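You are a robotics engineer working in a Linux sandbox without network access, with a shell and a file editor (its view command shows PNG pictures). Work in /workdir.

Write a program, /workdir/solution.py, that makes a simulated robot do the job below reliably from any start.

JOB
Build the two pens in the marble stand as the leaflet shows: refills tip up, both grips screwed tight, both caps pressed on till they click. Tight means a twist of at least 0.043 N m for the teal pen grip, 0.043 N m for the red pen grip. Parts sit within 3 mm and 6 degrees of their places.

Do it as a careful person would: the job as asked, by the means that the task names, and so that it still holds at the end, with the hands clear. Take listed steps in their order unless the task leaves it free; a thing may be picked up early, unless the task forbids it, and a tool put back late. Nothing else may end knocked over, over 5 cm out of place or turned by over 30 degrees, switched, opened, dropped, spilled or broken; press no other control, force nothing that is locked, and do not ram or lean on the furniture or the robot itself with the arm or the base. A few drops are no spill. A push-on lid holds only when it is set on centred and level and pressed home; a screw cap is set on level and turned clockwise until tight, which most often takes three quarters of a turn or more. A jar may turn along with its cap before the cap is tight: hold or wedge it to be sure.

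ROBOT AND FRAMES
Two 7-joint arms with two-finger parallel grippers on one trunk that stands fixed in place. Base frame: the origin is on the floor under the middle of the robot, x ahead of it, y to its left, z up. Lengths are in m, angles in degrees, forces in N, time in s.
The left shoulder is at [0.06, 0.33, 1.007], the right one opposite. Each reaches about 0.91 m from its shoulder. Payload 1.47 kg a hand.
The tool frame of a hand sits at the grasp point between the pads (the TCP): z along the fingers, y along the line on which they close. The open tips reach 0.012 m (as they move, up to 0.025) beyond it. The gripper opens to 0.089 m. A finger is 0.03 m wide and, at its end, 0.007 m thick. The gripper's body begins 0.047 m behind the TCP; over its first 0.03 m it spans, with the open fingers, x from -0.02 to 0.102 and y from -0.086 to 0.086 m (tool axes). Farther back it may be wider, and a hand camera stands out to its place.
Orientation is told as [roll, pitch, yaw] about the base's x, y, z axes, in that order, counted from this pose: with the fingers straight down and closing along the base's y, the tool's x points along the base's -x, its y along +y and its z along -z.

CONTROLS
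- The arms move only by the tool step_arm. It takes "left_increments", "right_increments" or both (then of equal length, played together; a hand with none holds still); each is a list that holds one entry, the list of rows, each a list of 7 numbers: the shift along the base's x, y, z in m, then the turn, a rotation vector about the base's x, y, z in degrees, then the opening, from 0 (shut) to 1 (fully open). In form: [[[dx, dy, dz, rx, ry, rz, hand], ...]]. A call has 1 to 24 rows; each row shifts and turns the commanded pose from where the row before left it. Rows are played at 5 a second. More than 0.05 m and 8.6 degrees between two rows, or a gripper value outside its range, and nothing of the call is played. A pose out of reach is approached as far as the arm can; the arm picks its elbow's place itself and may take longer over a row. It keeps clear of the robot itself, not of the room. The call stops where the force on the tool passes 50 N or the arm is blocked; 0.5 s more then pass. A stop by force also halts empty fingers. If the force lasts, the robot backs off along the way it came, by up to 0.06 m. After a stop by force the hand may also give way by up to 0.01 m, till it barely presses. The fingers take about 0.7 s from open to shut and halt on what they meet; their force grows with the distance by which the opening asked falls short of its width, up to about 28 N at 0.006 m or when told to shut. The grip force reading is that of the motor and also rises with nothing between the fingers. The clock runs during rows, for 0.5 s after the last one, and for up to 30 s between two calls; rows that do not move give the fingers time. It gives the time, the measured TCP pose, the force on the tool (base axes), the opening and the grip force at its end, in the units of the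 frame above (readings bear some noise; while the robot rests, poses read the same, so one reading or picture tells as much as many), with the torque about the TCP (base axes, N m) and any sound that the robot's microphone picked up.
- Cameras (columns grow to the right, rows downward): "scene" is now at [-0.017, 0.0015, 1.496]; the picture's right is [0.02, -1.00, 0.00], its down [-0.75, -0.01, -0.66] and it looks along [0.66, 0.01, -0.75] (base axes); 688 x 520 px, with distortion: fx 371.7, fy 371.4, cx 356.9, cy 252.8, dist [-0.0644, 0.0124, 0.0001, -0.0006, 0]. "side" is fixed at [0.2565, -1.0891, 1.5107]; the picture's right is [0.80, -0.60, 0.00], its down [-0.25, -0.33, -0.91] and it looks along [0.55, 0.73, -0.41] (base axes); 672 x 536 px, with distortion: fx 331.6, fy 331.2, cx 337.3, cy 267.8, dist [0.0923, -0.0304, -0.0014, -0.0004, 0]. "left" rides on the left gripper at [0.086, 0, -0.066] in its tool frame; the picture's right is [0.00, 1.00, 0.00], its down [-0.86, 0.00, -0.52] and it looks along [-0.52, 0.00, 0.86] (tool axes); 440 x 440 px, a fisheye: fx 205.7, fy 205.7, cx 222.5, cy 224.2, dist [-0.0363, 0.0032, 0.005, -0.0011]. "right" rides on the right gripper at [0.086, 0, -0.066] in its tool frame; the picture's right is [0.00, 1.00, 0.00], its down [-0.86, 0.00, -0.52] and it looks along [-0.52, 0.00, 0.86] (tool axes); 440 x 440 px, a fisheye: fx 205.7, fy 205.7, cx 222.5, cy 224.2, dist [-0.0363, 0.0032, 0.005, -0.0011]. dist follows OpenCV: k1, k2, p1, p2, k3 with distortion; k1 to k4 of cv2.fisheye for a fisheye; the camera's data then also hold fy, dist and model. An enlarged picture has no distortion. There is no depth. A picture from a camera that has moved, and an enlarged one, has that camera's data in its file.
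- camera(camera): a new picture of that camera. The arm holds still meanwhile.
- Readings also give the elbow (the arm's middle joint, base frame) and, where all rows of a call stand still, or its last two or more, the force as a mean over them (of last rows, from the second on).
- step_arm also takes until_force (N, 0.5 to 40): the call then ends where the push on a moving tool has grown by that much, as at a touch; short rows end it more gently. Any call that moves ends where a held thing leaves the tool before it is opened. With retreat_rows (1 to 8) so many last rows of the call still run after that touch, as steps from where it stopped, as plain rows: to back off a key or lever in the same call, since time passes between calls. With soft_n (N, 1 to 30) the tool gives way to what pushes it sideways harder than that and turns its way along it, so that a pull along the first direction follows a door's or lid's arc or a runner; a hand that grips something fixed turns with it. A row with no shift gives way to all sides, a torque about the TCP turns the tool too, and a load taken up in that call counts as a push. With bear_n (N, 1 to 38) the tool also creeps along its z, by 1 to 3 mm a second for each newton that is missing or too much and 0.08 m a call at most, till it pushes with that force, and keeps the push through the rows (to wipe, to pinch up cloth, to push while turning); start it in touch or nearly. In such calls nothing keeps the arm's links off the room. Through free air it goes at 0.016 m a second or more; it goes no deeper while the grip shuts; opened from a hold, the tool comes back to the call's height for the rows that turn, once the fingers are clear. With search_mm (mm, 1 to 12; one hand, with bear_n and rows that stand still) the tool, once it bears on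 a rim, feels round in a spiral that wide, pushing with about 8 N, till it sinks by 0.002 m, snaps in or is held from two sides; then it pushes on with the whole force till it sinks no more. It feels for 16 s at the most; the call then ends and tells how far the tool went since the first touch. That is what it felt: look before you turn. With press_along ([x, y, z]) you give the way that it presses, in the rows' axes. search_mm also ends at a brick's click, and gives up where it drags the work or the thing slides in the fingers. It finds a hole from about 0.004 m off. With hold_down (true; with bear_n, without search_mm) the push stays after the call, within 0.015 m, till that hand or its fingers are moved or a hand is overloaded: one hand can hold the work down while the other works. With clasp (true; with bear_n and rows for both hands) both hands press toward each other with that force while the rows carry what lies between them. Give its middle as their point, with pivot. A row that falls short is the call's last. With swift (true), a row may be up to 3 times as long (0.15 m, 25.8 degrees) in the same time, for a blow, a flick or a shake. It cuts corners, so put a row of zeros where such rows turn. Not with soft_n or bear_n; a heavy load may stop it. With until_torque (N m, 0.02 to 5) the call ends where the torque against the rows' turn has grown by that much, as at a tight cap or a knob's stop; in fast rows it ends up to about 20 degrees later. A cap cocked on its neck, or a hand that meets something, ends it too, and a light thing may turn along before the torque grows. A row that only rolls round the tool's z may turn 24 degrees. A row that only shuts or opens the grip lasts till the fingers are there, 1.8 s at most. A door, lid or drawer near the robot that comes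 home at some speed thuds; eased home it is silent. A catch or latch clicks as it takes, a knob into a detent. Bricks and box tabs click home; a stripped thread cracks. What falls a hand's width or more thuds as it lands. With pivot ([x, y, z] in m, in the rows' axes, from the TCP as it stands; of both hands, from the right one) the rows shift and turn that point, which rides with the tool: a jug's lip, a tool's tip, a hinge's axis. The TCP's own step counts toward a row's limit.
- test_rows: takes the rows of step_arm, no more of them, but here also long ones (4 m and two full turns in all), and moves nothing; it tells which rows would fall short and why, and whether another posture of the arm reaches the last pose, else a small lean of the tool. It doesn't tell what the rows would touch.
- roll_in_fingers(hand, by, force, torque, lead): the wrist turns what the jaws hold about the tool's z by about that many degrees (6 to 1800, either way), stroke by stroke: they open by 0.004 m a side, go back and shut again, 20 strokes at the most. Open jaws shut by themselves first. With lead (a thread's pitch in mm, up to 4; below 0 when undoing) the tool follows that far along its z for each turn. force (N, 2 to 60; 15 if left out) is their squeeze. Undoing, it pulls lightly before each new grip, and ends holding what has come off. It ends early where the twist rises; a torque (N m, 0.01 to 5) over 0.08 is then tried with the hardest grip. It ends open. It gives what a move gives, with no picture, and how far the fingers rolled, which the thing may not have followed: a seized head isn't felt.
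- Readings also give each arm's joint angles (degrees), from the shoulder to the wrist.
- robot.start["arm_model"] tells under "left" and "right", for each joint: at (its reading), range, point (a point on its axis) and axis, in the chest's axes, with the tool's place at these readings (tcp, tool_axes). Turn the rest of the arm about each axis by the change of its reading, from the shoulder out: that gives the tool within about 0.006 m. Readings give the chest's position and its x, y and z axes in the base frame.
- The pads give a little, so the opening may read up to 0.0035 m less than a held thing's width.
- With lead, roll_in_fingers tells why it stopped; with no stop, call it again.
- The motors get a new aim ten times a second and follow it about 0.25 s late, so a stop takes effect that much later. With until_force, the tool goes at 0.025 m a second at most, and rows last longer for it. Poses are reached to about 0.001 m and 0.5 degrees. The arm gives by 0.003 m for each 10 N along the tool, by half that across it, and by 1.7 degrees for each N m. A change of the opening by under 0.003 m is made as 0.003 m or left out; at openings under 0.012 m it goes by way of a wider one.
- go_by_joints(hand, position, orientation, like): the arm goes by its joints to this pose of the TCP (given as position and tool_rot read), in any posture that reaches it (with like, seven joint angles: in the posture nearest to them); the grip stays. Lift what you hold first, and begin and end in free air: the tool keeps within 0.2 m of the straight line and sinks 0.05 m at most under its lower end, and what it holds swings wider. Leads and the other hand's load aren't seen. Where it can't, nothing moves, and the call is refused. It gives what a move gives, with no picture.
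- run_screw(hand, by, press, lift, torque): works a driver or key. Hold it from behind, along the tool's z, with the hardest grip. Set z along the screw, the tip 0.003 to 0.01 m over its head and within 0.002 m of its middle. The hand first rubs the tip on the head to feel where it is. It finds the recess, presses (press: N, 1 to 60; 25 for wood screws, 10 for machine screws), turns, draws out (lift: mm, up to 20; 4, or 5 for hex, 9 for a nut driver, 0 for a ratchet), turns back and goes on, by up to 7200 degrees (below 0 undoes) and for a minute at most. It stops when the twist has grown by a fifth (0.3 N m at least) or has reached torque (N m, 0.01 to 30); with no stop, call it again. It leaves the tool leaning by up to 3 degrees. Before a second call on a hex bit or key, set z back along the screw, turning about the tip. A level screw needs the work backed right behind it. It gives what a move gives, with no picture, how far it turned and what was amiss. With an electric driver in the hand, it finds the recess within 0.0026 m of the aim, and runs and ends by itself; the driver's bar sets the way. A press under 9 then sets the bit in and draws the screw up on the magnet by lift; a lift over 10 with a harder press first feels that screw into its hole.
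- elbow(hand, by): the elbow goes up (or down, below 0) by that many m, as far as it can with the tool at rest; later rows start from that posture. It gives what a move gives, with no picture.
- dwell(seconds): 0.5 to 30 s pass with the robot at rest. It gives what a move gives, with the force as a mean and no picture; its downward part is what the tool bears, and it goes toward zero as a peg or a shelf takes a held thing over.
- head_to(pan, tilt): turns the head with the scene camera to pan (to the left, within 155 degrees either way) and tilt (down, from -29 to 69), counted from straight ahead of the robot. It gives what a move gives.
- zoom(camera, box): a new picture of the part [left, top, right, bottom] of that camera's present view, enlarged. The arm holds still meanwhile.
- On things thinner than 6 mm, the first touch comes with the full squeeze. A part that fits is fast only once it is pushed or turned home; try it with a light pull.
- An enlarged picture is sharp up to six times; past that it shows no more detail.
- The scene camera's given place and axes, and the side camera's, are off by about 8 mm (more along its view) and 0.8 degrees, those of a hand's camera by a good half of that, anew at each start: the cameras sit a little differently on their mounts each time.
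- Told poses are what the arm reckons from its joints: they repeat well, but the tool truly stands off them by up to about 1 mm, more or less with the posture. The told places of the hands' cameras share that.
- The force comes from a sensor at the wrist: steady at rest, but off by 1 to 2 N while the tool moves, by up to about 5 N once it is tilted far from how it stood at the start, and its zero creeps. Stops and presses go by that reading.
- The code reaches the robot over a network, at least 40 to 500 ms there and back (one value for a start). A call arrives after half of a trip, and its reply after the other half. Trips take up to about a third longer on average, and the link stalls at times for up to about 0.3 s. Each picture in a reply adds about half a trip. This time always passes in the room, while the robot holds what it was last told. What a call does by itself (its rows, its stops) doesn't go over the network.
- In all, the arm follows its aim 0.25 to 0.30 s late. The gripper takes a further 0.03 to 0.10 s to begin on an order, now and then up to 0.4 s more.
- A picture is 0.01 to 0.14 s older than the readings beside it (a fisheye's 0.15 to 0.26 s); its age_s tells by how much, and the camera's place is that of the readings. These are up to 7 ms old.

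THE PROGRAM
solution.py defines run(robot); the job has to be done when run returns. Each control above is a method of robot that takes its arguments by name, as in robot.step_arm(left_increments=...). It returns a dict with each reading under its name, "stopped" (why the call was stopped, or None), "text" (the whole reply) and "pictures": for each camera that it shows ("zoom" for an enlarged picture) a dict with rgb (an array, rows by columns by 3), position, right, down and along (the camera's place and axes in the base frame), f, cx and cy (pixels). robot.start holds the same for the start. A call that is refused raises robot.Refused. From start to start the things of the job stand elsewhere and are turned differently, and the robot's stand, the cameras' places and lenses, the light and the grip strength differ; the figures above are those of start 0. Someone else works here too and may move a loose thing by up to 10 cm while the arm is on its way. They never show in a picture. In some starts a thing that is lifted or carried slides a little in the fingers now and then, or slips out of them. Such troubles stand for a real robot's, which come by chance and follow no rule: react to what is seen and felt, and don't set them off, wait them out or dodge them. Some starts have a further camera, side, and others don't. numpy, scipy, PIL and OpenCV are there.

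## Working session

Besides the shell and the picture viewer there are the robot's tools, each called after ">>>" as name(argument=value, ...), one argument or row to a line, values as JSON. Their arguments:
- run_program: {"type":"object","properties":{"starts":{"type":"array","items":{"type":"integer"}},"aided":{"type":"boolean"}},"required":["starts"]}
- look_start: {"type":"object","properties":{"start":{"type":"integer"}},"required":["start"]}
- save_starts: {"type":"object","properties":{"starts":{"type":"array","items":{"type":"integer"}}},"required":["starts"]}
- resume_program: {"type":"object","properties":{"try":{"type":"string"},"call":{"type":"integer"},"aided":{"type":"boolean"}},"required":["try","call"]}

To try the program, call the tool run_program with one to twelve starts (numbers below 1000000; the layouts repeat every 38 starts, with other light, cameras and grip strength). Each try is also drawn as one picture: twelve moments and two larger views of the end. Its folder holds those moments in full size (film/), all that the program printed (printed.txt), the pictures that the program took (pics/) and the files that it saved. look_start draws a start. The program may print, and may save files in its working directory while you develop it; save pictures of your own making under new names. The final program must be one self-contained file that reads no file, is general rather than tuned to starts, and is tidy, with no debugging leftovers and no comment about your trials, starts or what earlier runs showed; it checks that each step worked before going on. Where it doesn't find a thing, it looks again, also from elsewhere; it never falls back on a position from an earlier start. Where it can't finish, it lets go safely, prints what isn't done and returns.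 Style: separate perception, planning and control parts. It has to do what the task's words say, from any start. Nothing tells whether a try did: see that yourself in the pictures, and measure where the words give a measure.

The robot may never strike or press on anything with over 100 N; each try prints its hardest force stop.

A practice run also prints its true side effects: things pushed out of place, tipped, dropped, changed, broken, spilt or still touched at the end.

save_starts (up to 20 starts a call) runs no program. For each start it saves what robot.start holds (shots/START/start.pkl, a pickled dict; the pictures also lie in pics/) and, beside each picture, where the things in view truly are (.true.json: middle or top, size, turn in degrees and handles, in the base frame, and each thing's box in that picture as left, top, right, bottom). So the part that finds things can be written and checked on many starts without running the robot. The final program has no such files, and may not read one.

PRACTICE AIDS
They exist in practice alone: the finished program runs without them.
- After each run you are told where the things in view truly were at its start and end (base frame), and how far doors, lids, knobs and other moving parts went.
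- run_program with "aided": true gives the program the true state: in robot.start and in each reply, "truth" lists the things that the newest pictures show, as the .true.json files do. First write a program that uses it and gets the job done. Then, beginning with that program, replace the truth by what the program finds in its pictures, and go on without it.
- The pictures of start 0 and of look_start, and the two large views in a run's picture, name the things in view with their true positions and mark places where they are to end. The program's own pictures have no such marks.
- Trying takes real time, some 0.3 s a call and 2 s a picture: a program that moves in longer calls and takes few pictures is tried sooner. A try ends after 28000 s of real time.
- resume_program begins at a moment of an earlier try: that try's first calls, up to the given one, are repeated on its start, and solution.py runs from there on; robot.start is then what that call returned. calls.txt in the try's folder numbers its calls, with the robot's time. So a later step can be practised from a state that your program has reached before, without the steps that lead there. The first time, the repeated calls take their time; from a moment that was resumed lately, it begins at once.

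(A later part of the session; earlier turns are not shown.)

```bash
cd /workdir; cat > solution.py <<'EOF'
import numpy as np
def run(robot):
    r=robot.zoom(camera='scene', box=[250,120,390,230])
    print(r['text']); print({k:(v if k!='rgb' else v.shape) for k,v in r['pictures']['zoom'].items()})
    robot.zoom(camera='scene', box=[255,140,325,185])
    robot.zoom(camera='scene', box=[315,140,385,185])
    robot.zoom(camera='scene', box=[255,178,325,225])
    robot.zoom(camera='scene', box=[315,178,385,225])
    robot.zoom(camera='scene', box=[255,215,335,290])
    robot.zoom(camera='scene', box=[305,210,425,290])
    r=robot.step_arm(left_increments=[[[0.02,0,-0.02,0,0,0,1]]*3])
    print(r['text']); print(r.keys()); print(r['pictures'].keys())
    r=robot.zoom(camera='left', box=[120,150,260,290])
    print(r['text']); print({k:(v if k!='rgb' else v.shape) for k,v in r['pictures']['zoom'].items()})
    r=robot.camera(camera='left')
    print(r['text']); print(r.keys())
    print([a for a in dir(robot) if not a.startswith('_')])
EOF
```

```text
(no output)
```

>>> run_program(
  starts=[4],
  aided=true,
)

```text
start 4: the program ran to its end; ended at 3 s after 10 calls; force stops 0; side effects: none; picture: runs/003_start4/film.png
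truly, at the start (base frame, m): teal pen barrel middle [0.748, 0.111, 0.794], turned -75.0 degrees; brass ring middle [0.6, -0.294, 0.744], turned -113.0 degrees; pen refill middle [0.681, 0.147, 0.809], turned -75.0 degrees; red pen barrel middle [0.734, 0.161, 0.794], turned -75.0 degrees; brass ring middle [0.642, -0.155, 0.744], turned 52.0 degrees; pen refill middle [0.695, 0.097, 0.809], turned -75.0 degrees; teal pen grip middle [0.628, 0.132, 0.78], turned -75.0 degrees; teal pen cap middle [0.583, -0.108, 0.748], turned 39.0 degrees; red pen grip middle [0.642, 0.082, 0.78], turned -75.0 degrees; red pen cap middle [0.678, -0.012, 0.748], turned 146.0 degrees; barrel rack middle [0.688, 0.122, 0.754], turned -75.0 degrees; peg board middle [0.72, -0.25, 0.752], turned -90.0 degrees
truly, at the end (base frame, m): teal pen barrel middle [0.748, 0.111, 0.794], turned -75.0 degrees; brass ring middle [0.6, -0.294, 0.744], turned -113.0 degrees; pen refill middle [0.681, 0.147, 0.809], turned -75.0 degrees; red pen barrel middle [0.734, 0.161, 0.794], turned -75.0 degrees; brass ring middle [0.642, -0.155, 0.744], turned 52.0 degrees; pen refill middle [0.695, 0.097, 0.809], turned -75.0 degrees; teal pen grip middle [0.628, 0.132, 0.78], turned -75.0 degrees; teal pen cap middle [0.583, -0.108, 0.748], turned 39.0 degrees; red pen grip middle [0.642, 0.082, 0.78], turned -75.0 degrees; red pen cap middle [0.678, -0.012, 0.748], turned 146.0 degrees; barrel rack middle [0.688, 0.122, 0.754], turned -75.0 degrees; marble pen stand middle [0.77, -0.065, 0.76], turned -90.0 degrees; diamond border block middle [0.81, 0.36, 0.752], turned 89.0 degrees; peg board middle [0.72, -0.25, 0.752], turned -90.0 degrees
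4.58 times; it has an f, cx and cy of its own
{'position': array([-0.0157, -0.0148,  1.4997]), 'right': array([-0.1688, -0.9857,  0.    ]), 'down': array([-0.712 ,  0.1219, -0.6915]), 'along': array([ 0.6815, -0.1167, -0.7224]), 'f': 1423.5, 'cx': 516.4, 'cy': 620.8, 'age_s': 0.037, 'rgb': (516, 688, 3)}
clock: 2.6
left_position: [0.488, 0.1759, 0.9958]
left_tool_rot: [0.0, 0.1, 0.0]
left_contact_force: [-0.5, -0.3, 0.0]
left_torque: [0.06, -0.08, 0.02]
left_opening: 0.0888
left_finger_force: 0.0
left_joint angles: [37.9, -3.9, -17.7, 116.3, -1.3, 67.5, -159.2]
left_elbow: [0.0941, 0.324, 1.303]
right_position: [0.4241, -0.1854, 1.0716]
right_tool_rot: [0.0, -0.1, -0.1]
right_contact_force: [0.1, -0.1, 0.0]
right_torque: [-0.01, 0.02, 0.01]
right_opening: 0.0888
right_finger_force: 0.1
right_joint angles: [82.4, -28.1, -47.6, 116.2, -20.5, 84.0, -139.3]
right_elbow: [0.0839, -0.441, 1.2822]
left joints allow a turn about the tool's z of: [10.0, -330.0]
chest position: [-0.0, 0.0001, 1.0071]
chest axes: [[1.0, 0.0, 0.0], [0.0, 1.0, 0.0], [0.0, 0.0, 1.0]]
head pan, tilt: [-9.7, 46.3]
dict_keys(['stopped', 'text', 'clock', 'left_position', 'left_tool_rot', 'left_contact_force', 'left_torque', 'left_opening', 'left_finger_force', 'left_joint angles', 'left_elbow', 'right_position', 'right_tool_rot', 'right_contact_force', 'right_torque', 'right_opening', 'right_finger_force', 'right_joint angles', 'right_elbow', "left joints allow a turn about the tool's z of", 'chest position', 'chest axes', 'head pan, tilt', 'truth', 'pictures'])
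dict_keys([])
2.70 times; it has an f, cx and cy of its own
{'position': array([0.4022, 0.1761, 1.0625]), 'right': array([-1.e-04,  1.e+00, -4.e-04]), 'down': array([8.567e-01, 3.000e-04, 5.157e-01]), 'along': array([ 5.157e-01, -3.000e-04, -8.567e-01]), 'f': 556.2, 'cx': 327.8, 'cy': 234.4, 'age_s': 0.202, 'rgb': (440, 440, 3)}
taken
dict_keys(['stopped', 'text', 'taken', 'truth', 'pictures'])
['Refused', 'start']
```

```bash
cd /workdir; ls -R runs/003_start4; cat runs/003_start4/calls.txt; python3 -c "
from PIL import Image
import glob
fs=sorted(glob.glob('runs/003_start4/pics/*zoom*.png'))
print(fs)
W=Image.new('RGB',(688*2,520*2))
for i,f in enumerate(fs[1:5]):
    W.paste(Image.open(f),((i%2)*688,(i//2)*520))
W.save('pics/m1.png')
W=Image.new('RGB',(688*2,520*2))
for i,f in enumerate([fs[0]]+fs[5:]):
    W.paste(Image.open(f),((i%2)*688,(i//2)*520))
W.save('pics/m2.png')
"
```

```text
runs/003_start4:
calls.txt
film
film.png
pics
printed.txt
solution.py

runs/003_start4/film:
00_0s.png
01_0s.png
02_0s.png
03_0s.png
04_0s.png
05_0s.png
06_3s.png
07_3s.png
08_3s.png
09_3s.png
10_3s.png
11_3s.png

runs/003_start4/pics:
000_left.json
000_left.png
000_right.json
000_right.png
000_scene.json
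000_scene.png
000_side.json
000_side.png
001_zoom.json
001_zoom.png
002_zoom.json
002_zoom.png
003_zoom.json
003_zoom.png
004_zoom.json
004_zoom.png
005_zoom.json
005_zoom.png
006_zoom.json
006_zoom.png
007_zoom.json
007_zoom.png
009_zoom.json
009_zoom.png
010_left.json
010_left.png
1 0.1 s zoom
2 0.3 s zoom
3 0.4 s zoom
4 0.6 s zoom
5 0.8 s zoom
6 1.0 s zoom
7 1.1 s zoom
8 2.6 s step_arm
9 2.7 s zoom
10 2.8 s camera
['runs/003_start4/pics/001_zoom.png', 'runs/003_start4/pics/002_zoom.png', 'runs/003_start4/pics/003_zoom.png', 'runs/003_start4/pics/004_zoom.png', 'runs/003_start4/pics/005_zoom.png', 'runs/003_start4/pics/006_zoom.png', 'runs/003_start4/pics/007_zoom.png', 'runs/003_start4/pics/009_zoom.png']
```

View /workdir/pics/m1.png

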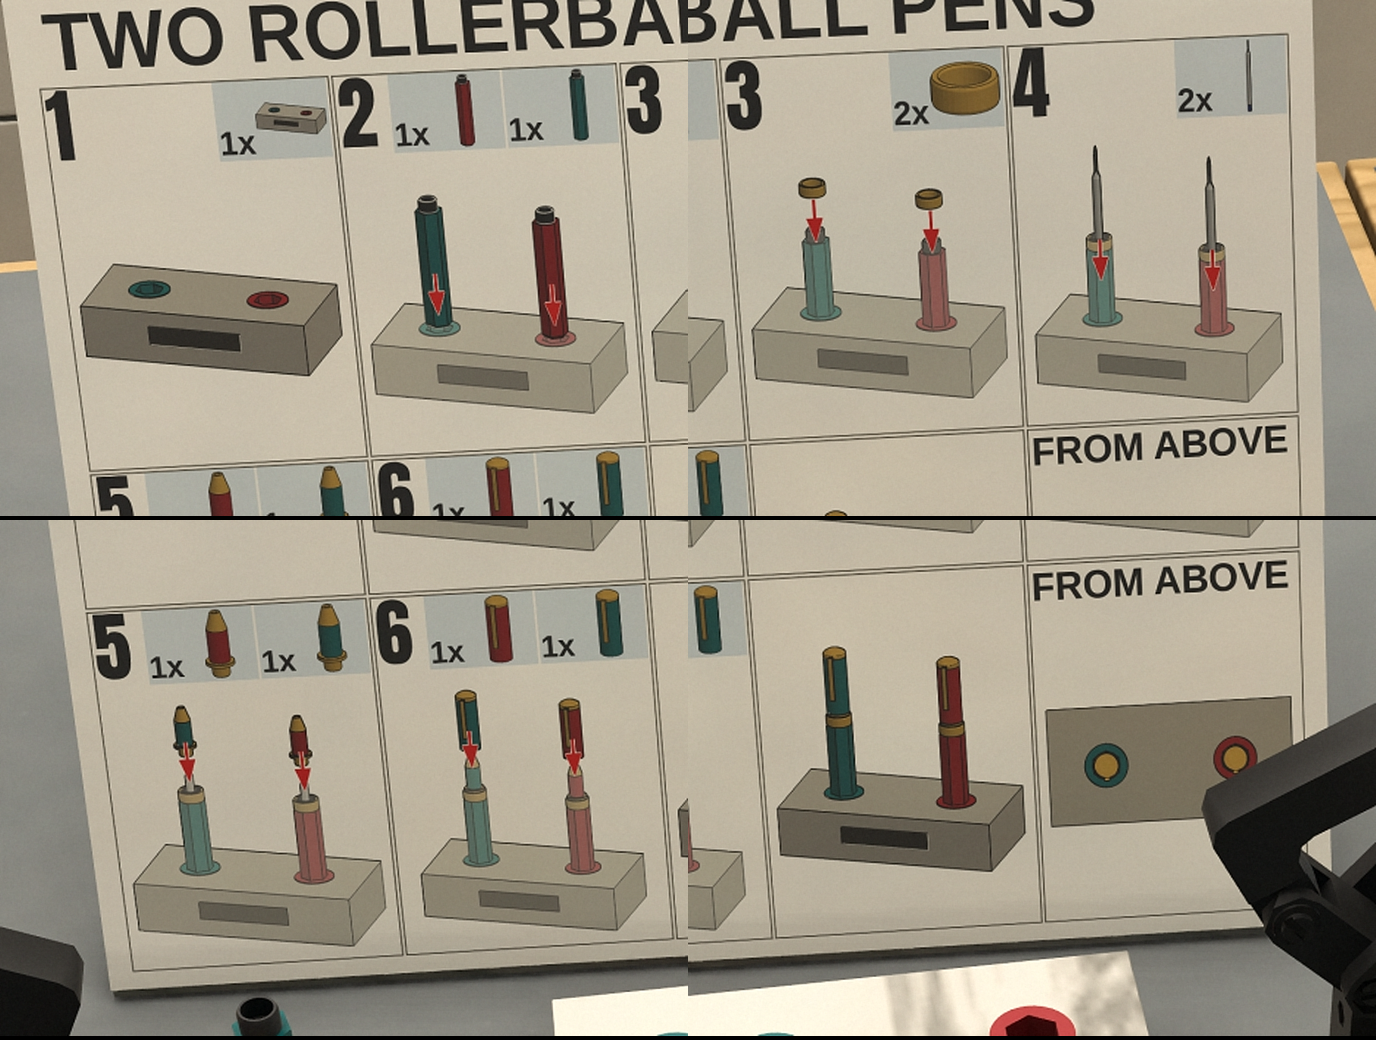

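View /workdir/pics/m2.png

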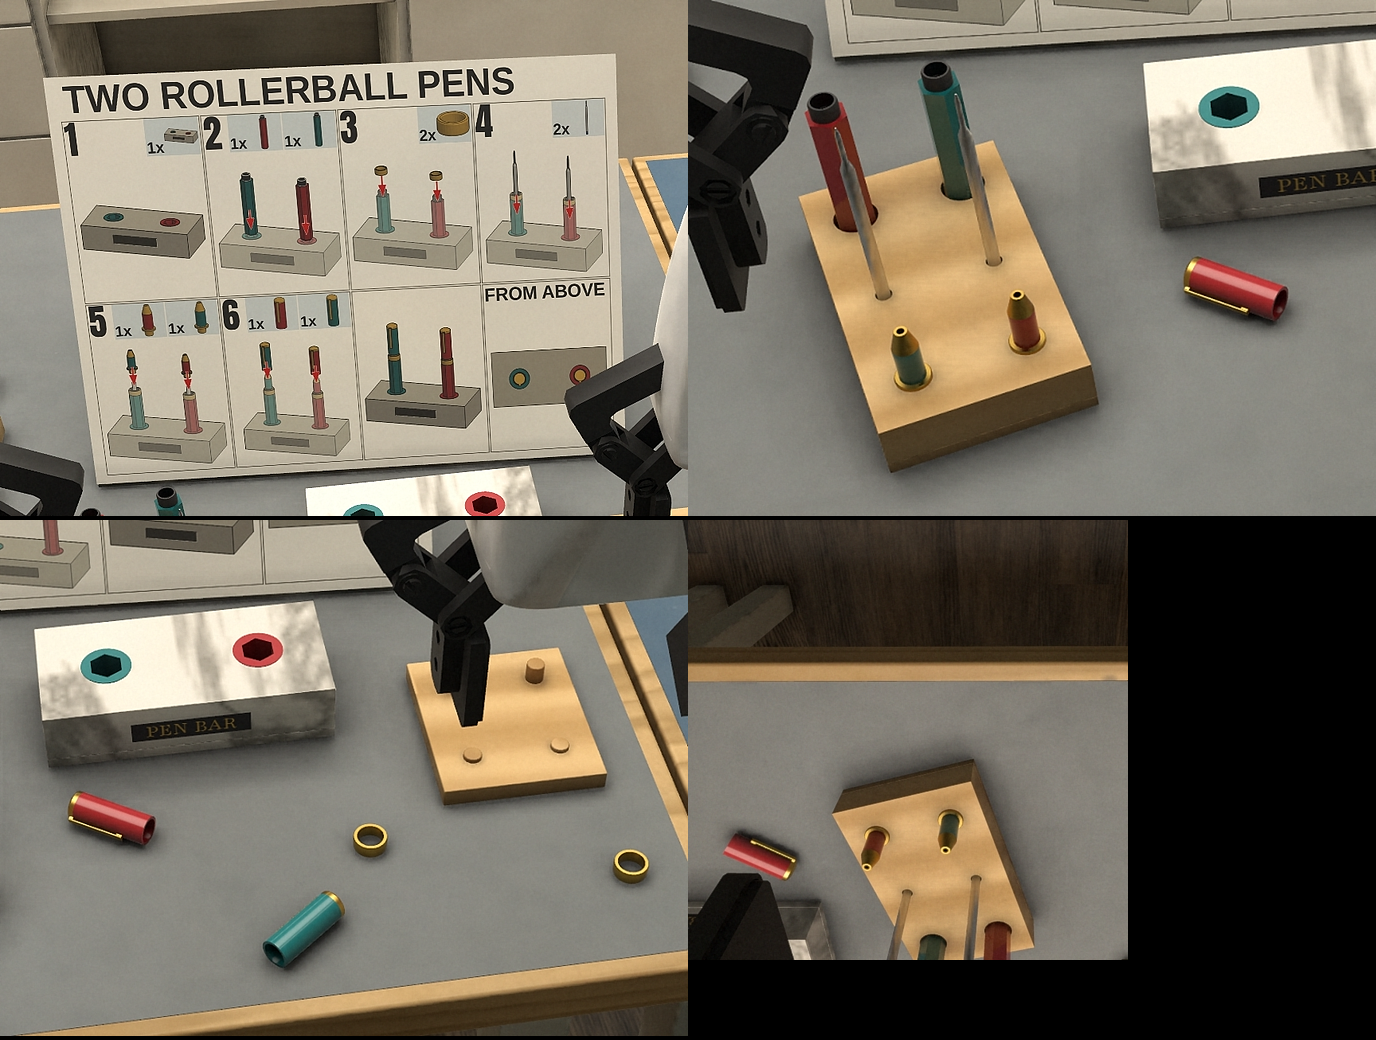

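View /workdir/runs/003_start4/film.png

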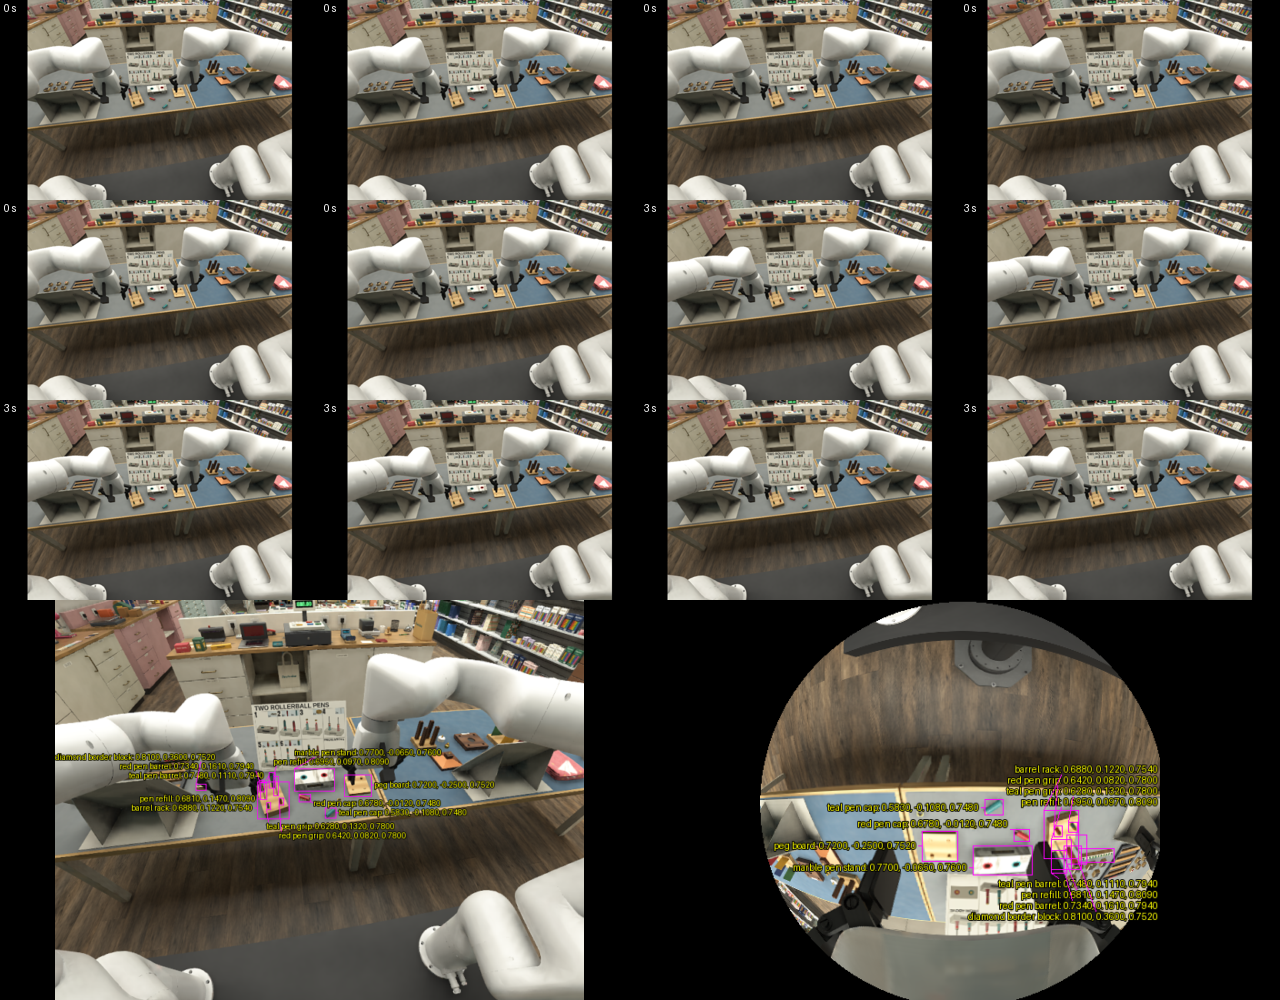

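```bash
cd /workdir; cat > truthlib.py <<'EOF'
import json,pickle,glob
import numpy as np
def things(s):
    th={}
    for f in glob.glob(f'/workdir/shots/{s}/pics/*.true.json'):
        for t in json.load(open(f))['things']:
            th[(t['name'],tuple(t['centre']))]=t
    return list(th.values())
def start(s):
    return pickle.load(open(f'/workdir/shots/{s}/start.pkl','rb'))
EOF
python3 -c "
from truthlib import *
for s in range(40):
    T=things(s); d=start(s)
    g=lambda n:[t for t in T if t['name']==n]
    f=lambda t:'(%.2f,%.2f|%d)'%(t['centre'][0],t['centre'][1],t['yaw'])
    st=g('marble pen stand')
    ex=''
    if st:
        c=np.array(st[0]['centre'][:2])
        ex=' '.join('L%.2f/R%.2f'%(np.linalg.norm(c+[0,dy]-[.06,.33]),np.linalg.norm(c+[0,dy]-[.06,-.33])) for dy in (.045,-.045))
    odd=[(t['name'],t['centre'][2],t['tilt']) for t in T if ('cap' in t['name'] and (t['centre'][2]>.7495 or t['tilt']!=90)) or ('ring' in t['name'] and (t['centre'][2]>.7445 or t['tilt']%180))]
    print(s,'st',*map(f,st),ex,'rack',*map(f,g('barrel rack')),'peg',*map(f,g('peg board')),'leaf',*map(f,g('leaflet')),odd,'side' in d['pictures'])
"

```

```text
0 st  rack (0.59,0.20|-74) peg leaf [] True
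1 st  rack (0.60,0.24|-79) peg leaf [('red pen cap', 0.756, 70)] True
2 st (0.67,-0.01|-90) L0.68/R0.71 L0.72/R0.67 rack (0.57,0.19|-71) peg (0.62,-0.20|-90) leaf [] True
3 st (0.72,-0.12|-90) L0.77/R0.71 L0.82/R0.68 rack (0.70,0.12|-103) peg leaf (0.60,0.58|90) [] True
4 st  rack (0.69,0.12|-75) peg (0.72,-0.25|-90) leaf [] True
5 st (0.62,0.09|-90) L0.59/R0.72 L0.63/R0.67 rack (0.55,0.29|-58) peg (0.57,-0.10|-90) leaf [] True
6 st  rack (0.68,0.20|-89) peg (0.64,-0.08|-88) leaf [('red pen cap', 0.761, 90)] True
7 st (0.67,-0.01|-90) L0.68/R0.71 L0.72/R0.67 rack (0.58,0.18|-78) peg (0.62,-0.20|-90) leaf (0.83,0.06|-90) [] True
8 st (0.72,-0.01|-90) L0.72/R0.75 L0.77/R0.71 rack (0.63,0.16|-76) peg (0.74,-0.22|-90) leaf [] True
9 st (0.72,-0.12|-90) L0.77/R0.71 L0.82/R0.68 rack (0.63,0.11|-91) peg (0.62,-0.29|-101) leaf [('teal pen cap', 0.76, 90)] True
10 st (0.67,-0.07|-90) L0.70/R0.68 L0.75/R0.65 rack (0.60,0.12|-122) peg leaf [('red pen cap', 0.754, 73)] True
11 st (0.67,-0.01|-90) L0.68/R0.71 L0.72/R0.67 rack (0.63,0.21|-98) peg (0.55,-0.20|-103) leaf [] True
12 st (0.62,0.04|-90) L0.61/R0.69 L0.66/R0.64 rack (0.50,0.21|-96) peg (0.58,-0.17|-90) leaf (0.50,0.73|90) [('red pen cap', 0.76, 90)] True
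13 st  rack (0.58,0.24|-65) peg (0.51,-0.09|-90) leaf [('teal pen cap', 0.76, 90)] True
14 st (0.62,-0.07|-90) L0.66/R0.64 L0.71/R0.60 rack (0.59,0.15|-123) peg (0.53,-0.25|-88) leaf [('red pen cap', 0.75, 90)] True
15 st (0.77,0.04|-90) L0.75/R0.82 L0.79/R0.78 rack (0.66,0.24|-72) peg (0.72,-0.15|-90) leaf [] True
16 st (0.67,0.04|-90) L0.66/R0.73 L0.70/R0.69 rack (0.62,0.25|-120) peg (0.65,-0.13|-104) leaf [('brass ring', 0.756, 0)] True
17 st (0.67,-0.12|-90) L0.73/R0.66 L0.78/R0.63 rack (0.64,0.10|-114) peg leaf [('brass ring', 0.756, 0)] True
18 st (0.77,0.09|-90) L0.74/R0.85 L0.77/R0.80 rack (0.65,0.28|-117) peg (0.72,-0.10|-90) leaf [] True
19 st (0.77,0.09|-90) L0.74/R0.85 L0.77/R0.80 rack peg (0.72,-0.10|-90) leaf [] True
20 st (0.77,0.04|-90) L0.75/R0.82 L0.79/R0.78 rack peg (0.74,-0.14|-82) leaf [('brass ring', 0.756, 0)] True
21 st (0.72,-0.01|-90) L0.72/R0.75 L0.77/R0.71 rack peg (0.59,-0.10|-67) leaf [('teal pen cap', 0.76, 90)] True
22 st (0.67,0.09|-90) L0.64/R0.76 L0.68/R0.71 rack (0.60,0.27|-61) peg (0.62,-0.10|-90) leaf [] True
23 st  rack (0.58,0.17|-86) peg (0.67,-0.20|-90) leaf [] True
24 st (0.67,-0.07|-90) L0.70/R0.68 L0.75/R0.65 rack (0.58,0.12|-98) peg (0.62,-0.25|-90) leaf [] True
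25 st (0.72,0.04|-90) L0.71/R0.78 L0.74/R0.73 rack (0.68,0.21|-79) peg (0.58,-0.12|-108) leaf [] True
26 st (0.67,-0.07|-90) L0.70/R0.68 L0.75/R0.65 rack (0.64,0.16|-101) peg leaf (0.55,0.63|90) [] True
27 st (0.67,0.04|-90) L0.66/R0.73 L0.70/R0.69 rack (0.59,0.20|-101) peg (0.54,-0.08|-101) leaf [('brass ring', 0.756, 0)] True
28 st (0.67,0.04|-90) L0.66/R0.73 L0.70/R0.69 rack (0.57,0.22|-113) peg (0.60,-0.15|-74) leaf [] True
29 st  rack (0.67,0.15|-69) peg leaf (0.60,-0.93|90) [] True
30 st (0.62,0.04|-90) L0.61/R0.69 L0.66/R0.64 rack (0.57,0.24|-56) peg (0.57,-0.15|-90) leaf [] True
31 st (0.72,-0.07|-90) L0.75/R0.73 L0.79/R0.70 rack (0.61,0.13|-78) peg (0.67,-0.25|-90) leaf [('red pen cap', 0.754, 75)] True
32 st (0.62,-0.01|-90) L0.64/R0.67 L0.68/R0.62 rack (0.51,0.18|-120) peg (0.59,-0.21|-86) leaf (0.81,0.04|-83) (0.50,0.68|90) [('teal pen cap', 0.76, 90)] True
33 st (0.72,0.04|-90) L0.71/R0.78 L0.74/R0.73 rack (0.67,0.21|-87) peg (0.67,-0.15|-90) leaf [] True
34 st (0.72,0.09|-90) L0.69/R0.80 L0.72/R0.76 rack (0.70,0.30|-90) peg (0.67,-0.10|-90) leaf [] True
35 st (0.72,-0.01|-90) L0.72/R0.75 L0.77/R0.71 rack (0.67,0.21|-97) peg (0.67,-0.20|-90) leaf [] True
36 st (0.62,0.04|-90) L0.61/R0.69 L0.66/R0.64 rack (0.56,0.25|-71) peg (0.56,-0.14|-94) leaf [] True
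37 st (0.72,-0.07|-90) L0.75/R0.73 L0.79/R0.70 rack (0.62,0.14|-109) peg (0.70,-0.23|-99) leaf [] True
38 st  rack (0.59,0.20|-74) peg leaf (0.55,0.68|90) [] True
39 st (0.72,0.04|-90) L0.71/R0.78 L0.74/R0.73 rack (0.60,0.24|-79) peg (0.69,-0.16|-90) leaf [('red pen cap', 0.756, 70)] True
```

```bash
mkdir -p /workdir/dev && cd /workdir && cat > dev/xbase.py <<'EOF'
import numpy as np, cv2, pickle
from scipy.spatial.transform import Rotation as Rot
R0=np.diag([-1.,1.,-1.])
def rpy2R(r): return Rot.from_euler('xyz',r,degrees=True).as_matrix()@R0
def R2rpy(R): return Rot.from_matrix(R@R0.T).as_euler('xyz',degrees=True)
def rz(a): return Rot.from_euler('z',a,degrees=True).as_matrix()
def ry(a): return Rot.from_euler('y',a,degrees=True).as_matrix()
def rx(a): return Rot.from_euler('x',a,degrees=True).as_matrix()
def toolR(az,tilt,flip=False):
    R=rz(az)@ry(-tilt)@R0
    return R@rz(180) if flip else R
CAM=np.array([0.086,0,-0.066])
CAMR=np.array([[0,1,0],[-0.8562,0,-0.5167],[-0.5167,0,0.8562]]).T
class X:
    def __init__(s,robot):
        s.r=robot; s.last=robot.start; s.op={'left':1.,'right':1.}; s.log=[]
        s.truth={}
        s.note(robot.start)
    def note(s,r):
        if 'left_position' in r: s.last=r
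        t=r.get('truth')
        if t:
            for th in (t['things'] if isinstance(t,dict) and 'things' in t else t):
                s.truth.setdefault(th['name'],[])
                L=s.truth[th['name']]
                if th['name'] in('brass ring','pen refill','leaflet'):
                    L[:]=[a for a in L if np.linalg.norm(np.subtract(a['centre'],th['centre']))>0.01]+[th]
                else: L[:]=[th]
        return r
    def pose(s,h): return np.array(s.last[h+'_position']),rpy2R(s.last[h+'_tool_rot'])
    def rows(s,h,rows,**k):
        r=s.note(s.r.step_arm(**{h+'_increments':[[list(map(float,x)) for x in rows]]},**k))
        s.op[h]=rows[-1][6]
        if r['stopped']: print('STOPPED',r['stopped'])
        return r
    def move(s,h,p,R=None,op=None,step=0.03,rs=7.,**k):
        p0,Ra=s.pose(h)
        R=Ra if R is None else R
        op=s.op[h] if op is None else op
        d=np.array(p)-p0; w=Rot.from_matrix(R@Ra.T).as_rotvec(degrees=True)
        n=int(max(1,np.ceil(np.linalg.norm(d)/step),np.ceil(np.linalg.norm(w)/rs)))
        row=[*(d/n),*(w/n),op]
        while n>0:
            r=s.rows(h,[row]*min(n,24),**k); n-=24
            if r['stopped']: break
        return r
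    def grip(s,h,w):
        return s.rows(h,[[0,0,0,0,0,0,min(1,w/0.089)]])
    def joints(s,h,p,R,like=None):
        k={} if like is None else {'like':list(map(float,like))}
        return s.note(s.r.go_by_joints(hand=h,position=list(map(float,p)),orientation=list(map(float,R2rpy(R))),**k))
    def look(s,h,target,az,el,dist,flip=False):
        # camera looks at target from azimuth az (direction of view), el below horizontal
        tilt=(90-el-31.1) if not flip else (90-el+31.1)
        R=toolR(az,tilt,flip)
        cp=np.array(target)-dist*(R@CAMR[:,2])
        return s.move(h,cp-R@CAM,R)
    def pix(s,h,P):
        p,R=s.pose(h); v=CAMR.T@(R.T@(np.array(P)-p)-CAM)
        th=np.arctan2(np.hypot(v[0],v[1]),v[2]); k=[-0.0363,0.0032,0.005,-0.0011]
        td=th*(1+k[0]*th**2+k[1]*th**4+k[2]*th**6+k[3]*th**8)
        return np.array([222.5,224.2])+205.7*td*v[:2]/max(1e-9,np.hypot(v[0],v[1]))
    def zoom(s,h,P,half=40,name=None):
        u=s.pix(h,P)
        b=[u[0]-half,u[1]-half,u[0]+half,u[1]+half]
        r=s.note(s.r.zoom(camera=h,box=[int(round(np.clip(x,0,440))) for x in b]))
        pic=r['pictures']['zoom']
        s.log.append(dict(name=name,h=h,pic=pic,read={k:v for k,v in s.last.items() if k!='pictures'},box=b,truth=r.get('truth')))
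        return pic
    def cam(s,h,name=None):
        r=s.note(s.r.camera(camera=h)); pic=r['pictures'][h]
        s.log.append(dict(name=name,h=h,pic=pic,read={k:v for k,v in s.last.items() if k!='pictures'},box=None,truth=r.get('truth')))
        return pic
    def save(s): pickle.dump(s.log,open('log.pkl','wb'))
    def show(s,h,tag=''):
        L=s.last
        print(tag,h,L[h+'_position'],L[h+'_tool_rot'],'F',L[h+'_contact_force'],'T',L[h+'_torque'],'op',L[h+'_opening'],L[h+'_finger_force'],'q',L[h+'_joint angles'],{k:v for k,v in L.items() if k in('sound','stopped') and v})
EOF
cat > dev/e1.py <<'EOF'
def run(robot):
    x=X(robot)
    print(type(robot.start['truth']), str(robot.start['truth'])[:300])
    T=lambda n,i=0:np.array(x.truth[n][i]['centre'])
    print({k:[a['centre'] for a in v] for k,v in x.truth.items()})
    st=np.array([0.62,0.035,0.78])
    x.show('left'); x.show('right')
    # right looks at the stand holes, ring, caps
    x.look('right',st+[0,-0.045,0],0,80,0.15); x.show('right'); x.zoom('right',st+[0,-0.045,0],36,'hole'); x.cam('right')
    x.look('right',st+[0,-0.045,0],0,55,0.15); x.show('right'); x.zoom('right',st+[0,-0.045,0],36,'hole55')
    c=np.array([0.532,0.09,0.748])
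    x.move('right',x.pose('right')[0]+[0,0,0.08])
    c=np.array([0.416, 0.007, 0.744])
    x.look('right',c,0,50,0.15); x.show('right'); x.zoom('right',c,36,'ring')
    x.move('right',[0.42,-0.2,1.0],toolR(0,0))
    # left looks at the rack from the side
    x.move('left',[0.45,0.40,1.05],toolR(-90,0))
    for nm,P in [('barreltop',[0.558,0.233,0.835]),('refill',[0.503,0.239,0.86]),('grip',[0.448,0.245,0.785])]:
        x.look('left',np.array(P),-90,35,0.19); x.show('left'); x.zoom('left',P,36,nm)
    x.cam('left')
    x.move('left',[0.45,0.30,1.05],toolR(0,0))
    for nm,P in [('barreltop',[0.558,0.233,0.842]),('grip',[0.448,0.245,0.785])]:
        x.look('left',np.array(P),0,80,0.2); x.show('left'); x.zoom('left',P,36,nm)
    c=np.array([0.532,0.09,0.748])
    x.move('left',[0.45,0.30,1.05],toolR(0,0))
    x.move('left',[0.5,0.15,1.05],toolR(-57,0))
    x.look('left',c,-57,60,0.26); x.show('left'); x.zoom('left',c,36,'cap')
    # the hands look at each other
    x.move('left',[0.42,0.12,1.0],toolR(0,0))
    x.move('right',[0.42,-0.2,1.03],toolR(90,59))
    x.show('left'); x.show('right')
    for w in (0.089,0.04,0.017):
        x.grip('left',w); x.show('left'); x.zoom('right',[0.42,0.12,1.07],70,'hand side %f'%w)
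    x.move('left',[0.42,0.12,1.0],toolR(90,0))
    for w in (0.089,0.04,0.017,0.0):
        x.grip('left',w); x.show('left'); x.zoom('right',[0.42,0.12,1.07],70,'hand front %f'%w)
    x.cam('left')
    x.save()
EOF
cat dev/xbase.py dev/e1.py > solution.py
cat > dev/mont.py <<'EOF'
import sys,glob
from PIL import Image, ImageDraw
def mont(fs,out,cols=3,size=None):
    ims=[Image.open(f).convert('RGB') for f in fs]
    if size: ims=[i.resize((size,int(size*i.height/i.width))) for i in ims]
    w=max(i.width for i in ims); h=max(i.height for i in ims)
    W=Image.new('RGB',(w*cols,h*((len(ims)+cols-1)//cols)))
    for k,(i,f) in enumerate(zip(ims,fs)):
        ImageDraw.Draw(i).text((3,3),f.split('/')[-1],fill=(255,255,0))
        W.paste(i,((k%cols)*w,(k//cols)*h))
    W.save(out)
if __name__=='__main__':
    mont(sys.argv[3:],'/workdir/pics/m.png',int(sys.argv[1]),int(sys.argv[2]) or None)
EOF
```

```text
(no output)
```

>>> run_program(
  starts=[12],
  aided=true,
)

```text
start 12: the program ran to its end; ended at 51 s after 44 calls; force stops 0; side effects: none; picture: runs/004_start12/film.png
truly, at the start (base frame, m): teal pen barrel middle [0.552, 0.181, 0.794], turned -96.0 degrees; brass ring middle [0.594, -0.081, 0.744], turned -162.0 degrees; pen refill middle [0.503, 0.239, 0.809], turned -96.0 degrees; red pen barrel middle [0.558, 0.233, 0.794], turned -96.0 degrees; brass ring middle [0.416, 0.007, 0.744], turned -46.0 degrees; pen refill middle [0.497, 0.187, 0.809], turned -96.0 degrees; teal pen grip middle [0.448, 0.245, 0.78], turned -96.0 degrees; teal pen cap middle [0.532, 0.09, 0.748], turned -57.0 degrees; red pen grip middle [0.443, 0.193, 0.78], turned -96.0 degrees; red pen cap middle [0.534, -0.205, 0.76], turned 62.0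 degrees; marble pen stand middle [0.62, 0.035, 0.76], turned -90.0 degrees; peg board middle [0.577, -0.172, 0.752], turned -90.0 degrees; diamond border block middle [0.66, 0.46, 0.752], turned 89.0 degrees; leaflet middle [0.496, 0.73, 0.873], turned 90.0 degrees; barrel rack middle [0.5, 0.213, 0.754], turned -96.0 degrees; letter w block middle [0.729, 0.462, 0.752], turned 87.0 degrees
truly, at the end (base frame, m): teal pen barrel middle [0.552, 0.181, 0.794], turned -96.0 degrees; brass ring middle [0.594, -0.081, 0.744], turned -162.0 degrees; pen refill middle [0.503, 0.239, 0.809], turned -96.0 degrees; red pen barrel middle [0.558, 0.233, 0.794], turned -96.0 degrees; brass ring middle [0.416, 0.007, 0.744], turned -46.0 degrees; pen refill middle [0.497, 0.187, 0.809], turned -96.0 degrees; teal pen grip middle [0.448, 0.245, 0.78], turned -96.0 degrees; teal pen cap middle [0.532, 0.09, 0.748], turned -57.0 degrees; red pen grip middle [0.443, 0.193, 0.78], turned -96.0 degrees; red pen cap middle [0.534, -0.205, 0.76], turned 62.0 degrees; barrel rack middle [0.5, 0.213, 0.754], turned -96.0 degrees; peg board middle [0.577, -0.172, 0.752], turned -90.0 degrees; marble pen stand middle [0.62, 0.035, 0.76], turned -90.0 degrees; leaflet middle [0.793, 0.002, 0.873], turned -92.0 degrees
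 54.9, -146.2] {}
 right [0.4146, 0.0067, 0.8078] [0.0, -9.1, 0.0] F [-0.3, -0.2, -0.1] T [0.04, -0.04, 0.02] op 0.089 0.0 q [39.3, 14.6, 5.6, 129.6, -15.7, 30.2, -122.1] {}
 left [0.5585, 0.2827, 0.9177] [-0.4, -24.2, -89.7] F [-0.3, 0.0, -0.2] T [-0.03, -0.03, 0.01] op 0.089 0.0 q [-8.0, 10.3, 4.1, 114.8, 27.3, 60.1, 71.3] {}
 left [0.5028, 0.2895, 0.9435] [0.2, -23.7, -89.9] F [-0.1, 0.0, -0.3] T [-0.01, 0.0, -0.01] op 0.089 0.1 q [-8.7, -1.9, 3.2, 125.0, 27.1, 61.9, 70.6] {}
 left [0.4484, 0.2953, 0.8691] [0.2, -23.8, -90.5] F [0.0, 0.1, 0.0] T [-0.01, 0.0, 0.0] op 0.089 0.0 q [-8.6, -4.4, 2.7, 140.7, 31.5, 50.8, 61.9] {}
 left [0.5804, 0.2332, 0.9467] [-0.1, 21.3, -0.3] F [0.0, 0.4, -0.2] T [-0.03, 0.0, 0.01] op 0.089 0.0 q [-134.3, -45.0, 120.9, 73.9, 33.8, 102.2, 168.8] {}
 left [0.4697, 0.2448, 0.889] [-0.1, 20.9, 0.1] F [-0.2, -0.2, -0.1] T [0.02, -0.02, -0.02] op 0.089 0.1 q [-104.7, -35.8, 103.1, 112.1, 32.9, 84.8, 164.0] {}
 left [0.507, 0.1288, 0.9054] [-0.2, 0.9, -56.7] F [0.3, 0.0, -0.2] T [0.03, 0.04, 0.01] op 0.089 0.1 q [-86.0, -30.3, 101.6, 115.5, 33.2, 63.0, 123.6] {}
 left [0.4192, 0.1191, 0.9996] [0.0, 0.1, -0.2] F [0.2, 0.0, 0.0] T [0.01, 0.03, 0.0] op 0.089 0.0 q [-58.7, -48.4, 66.8, 120.1, 43.6, 85.7, 174.0] {}
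 right [0.4194, -0.1987, 1.0205] [13.8, -41.9, 54.7] F [-0.8, -0.2, 0.2] T [-0.03, -0.03, -0.07] op 0.089 0.1 q [103.0, -115.9, -54.2, 142.3, -69.0, 89.0, -175.3] {}
 left [0.4191, 0.1189, 0.9996] [-0.1, 0.1, -0.2] F [0.3, -0.1, 0.0] T [0.01, 0.04, 0.01] op 0.089 0.0 q [-58.7, -48.4, 66.8, 120.0, 43.6, 85.7, 174.0] {}
 left [0.4191, 0.1189, 0.9995] [0.0, 0.1, -0.2] F [0.2, -0.2, 0.0] T [0.03, 0.04, 0.0] op 0.0403 0.2 q [-58.7, -48.4, 66.8, 120.1, 43.6, 85.7, 174.0] {}
 left [0.4191, 0.1189, 0.9995] [0.0, 0.1, -0.2] F [0.2, -0.1, 0.0] T [0.02, 0.04, 0.0] op 0.0173 0.1 q [-58.7, -48.4, 66.8, 120.1, 43.6, 85.7, 174.0] {}
 left [0.4199, 0.1197, 0.9993] [0.2, 0.0, 26.4] F [0.0, 0.0, 0.0] T [0.0, 0.01, 0.01] op 0.089 0.0 q [-105.2, -109.2, 33.5, 114.3, 87.0, 148.5, 175.4] {}
 left [0.4199, 0.1197, 0.9992] [0.2, 0.0, 26.4] F [0.0, 0.0, 0.0] T [0.01, 0.0, 0.02] op 0.0403 0.2 q [-105.2, -109.2, 33.5, 114.3, 87.0, 148.5, 175.4] {}
 left [0.4199, 0.1197, 0.9993] [0.2, 0.0, 26.4] F [0.0, 0.0, 0.0] T [0.0, 0.01, 0.01] op 0.0173 0.1 q [-105.2, -109.2, 33.5, 114.3, 87.0, 148.5, 175.4] {}
 left [0.4199, 0.1197, 0.9993] [0.2, 0.0, 26.4] F [0.1, 0.0, 0.0] T [0.01, 0.01, 0.01] op 0.0 20.8 q [-105.2, -109.2, 33.5, 114.3, 87.0, 148.5, 175.4] {}
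```

```bash
cd /workdir; ls runs/004_start12 runs/004_start12/pics | tr '\n' ' '; python3 dev/mont.py 3 0 $(ls runs/004_start12/pics/*zoom.png | head -9)
```

```text
runs/004_start12: calls.txt film film.png log.pkl pics printed.txt solution.py  runs/004_start12/pics: 000_left.json 000_left.png 000_right.json 000_right.png 000_scene.json 000_scene.png 000_side.json 000_side.png 002_zoom.json 002_zoom.png 003_right.json 003_right.png 005_zoom.json 005_zoom.png 009_zoom.json 009_zoom.png 015_zoom.json 015_zoom.png 017_zoom.json 017_zoom.png 019_zoom.json 019_zoom.png 020_left.json 020_left.png 024_zoom.json 024_zoom.png 026_zoom.json 026_zoom.png 031_zoom.json 031_zoom.png 036_zoom.json 036_zoom.png 039_zoom.json 039_zoom.png 041_zoom.json 041_zoom.png 044_zoom.json 044_zoom.png 047_zoom.json 047_zoom.png 049_zoom.json 049_zoom.png 051_zoom.json 051_zoom.png 052_left.json 052_left.png 
```

View /workdir/pics/m.png

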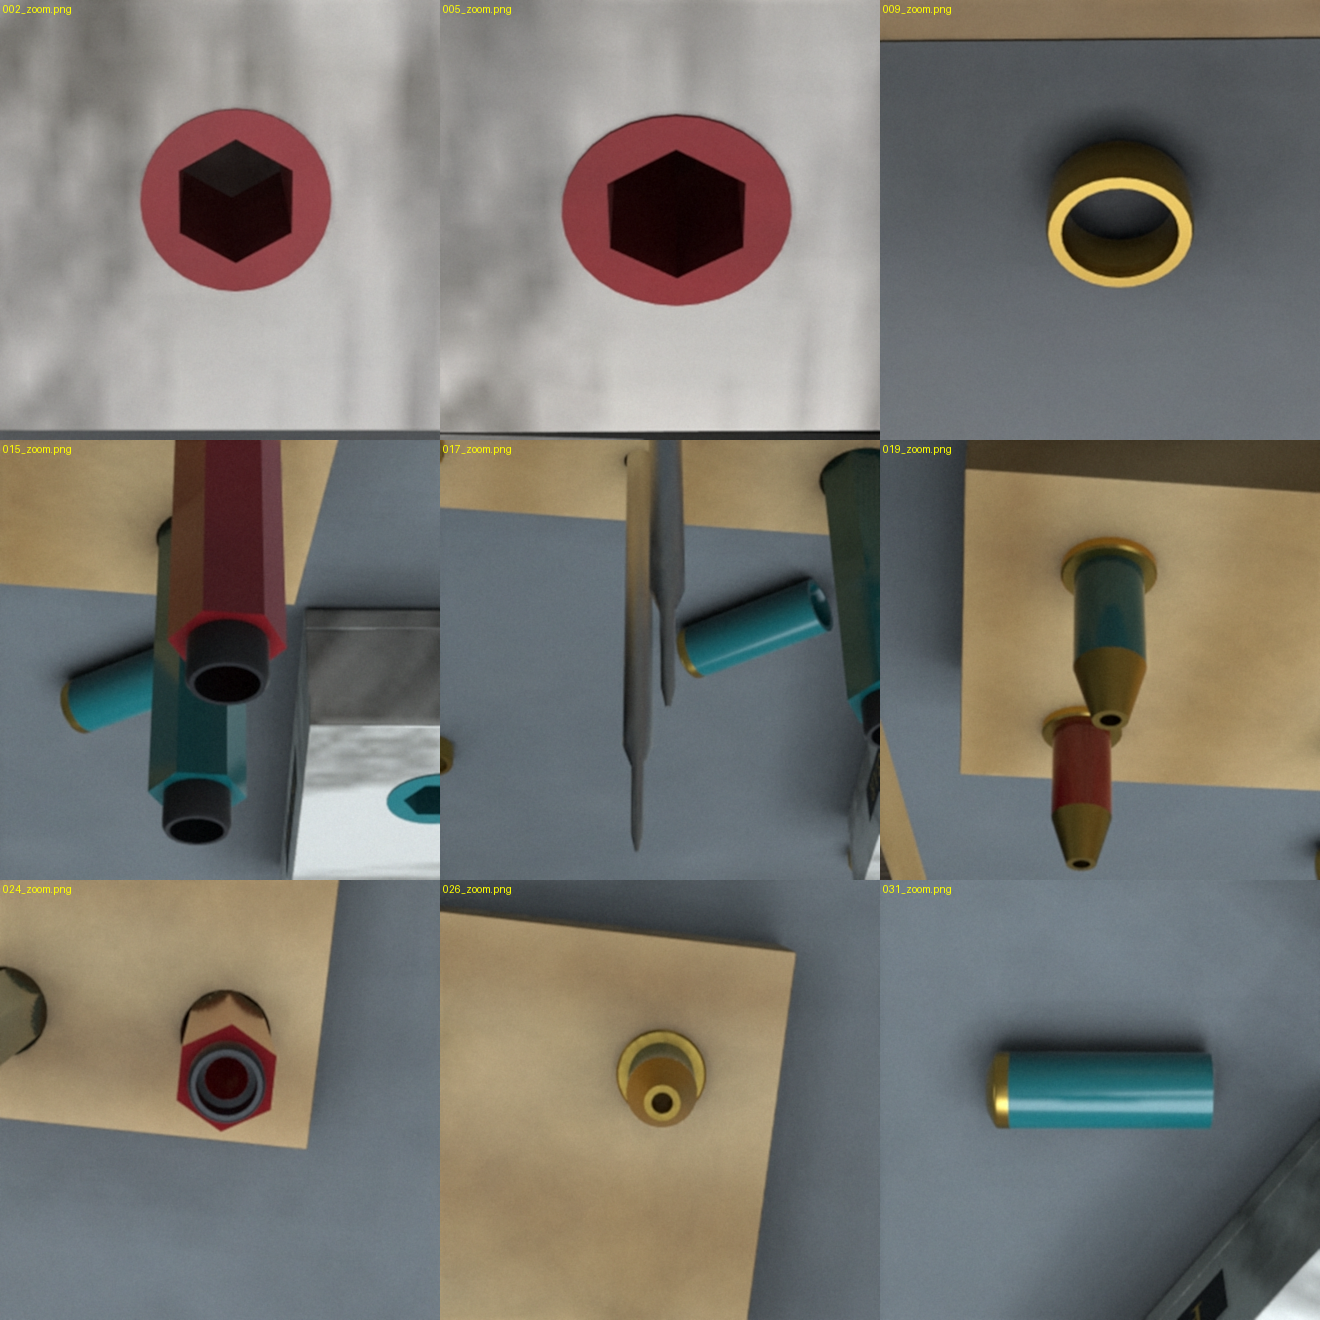

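```bash
cd /workdir; python3 dev/mont.py 3 0 $(ls runs/004_start12/pics/*zoom.png | tail -7) runs/004_start12/pics/052_left.png runs/004_start12/pics/003_right.png; head -c 1500 runs/004_start12/printed.txt
```

```text
<class 'list'> [{'name': 'teal pen barrel', 'centre': [0.552, 0.181, 0.794], 'size': [0.017, 0.02, 0.096], 'yaw': -96.0, 'tilt': 0, 'foot_top_z': [0.746, 0.842]}, {'name': 'brass ring', 'centre': [0.594, -0.081, 0.744], 'size': [0.019, 0.019, 0.008], 'yaw': -162.0, 'tilt': 0, 'foot_top_z': [0.74, 0.748]}, {'name':
{'teal pen barrel': [[0.552, 0.181, 0.794]], 'brass ring': [[0.594, -0.081, 0.744], [0.416, 0.007, 0.744]], 'pen refill': [[0.503, 0.239, 0.809], [0.497, 0.187, 0.809]], 'red pen barrel': [[0.558, 0.233, 0.794]], 'teal pen grip': [[0.448, 0.245, 0.78]], 'teal pen cap': [[0.532, 0.09, 0.748]], 'red pen grip': [[0.443, 0.193, 0.78]], 'red pen cap': [[0.534, -0.205, 0.76]], 'marble pen stand': [[0.62, 0.035, 0.76]], 'peg board': [[0.577, -0.172, 0.752]], 'diamond border block': [[0.66, 0.46, 0.752]], 'leaflet': [[0.496, 0.73, 0.873]], 'barrel rack': [[0.5, 0.213, 0.754]], 'letter w block': [[0.729, 0.462, 0.752]]}
 left [0.4519, 0.4542, 1.0026] [0.0, 0.0, 0.0] F [0.0, 0.0, 0.0] T [0.0, 0.0, 0.0] op 0.089 0.0 q [-24.7, -12.5, 6.5, 124.2, 1.5, 68.2, 161.1] {}
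 right [0.4621, -0.0228, 1.0101] [0.0, 0.0, 0.0] F [0.0, 0.0, 0.0] T [0.0, 0.0, 0.0] op 0.089 0.0 q [28.8, 5.7, 9.0, 103.1, -0.9, 71.3, -141.9] {}
 right [0.6216, -0.0125, 0.861] [0.3, 18.0, 0.3] F [-0.1, 0.5, 0.2] T [-0.08, 0.01, 0.04] op 0.089 0.1 q [24.4, 68.3, 7.9, 26.6, 1.3, 101.2, -151.9] {}
 right [0.6242, -0.0101, 0.8436] [-0.1, -4.0, -0.2] F [0.1, -0.1, 0.0] T [0.01, 0.01, 0.0] op 0.089 0.0 q [26.9, 39.4, 4
```

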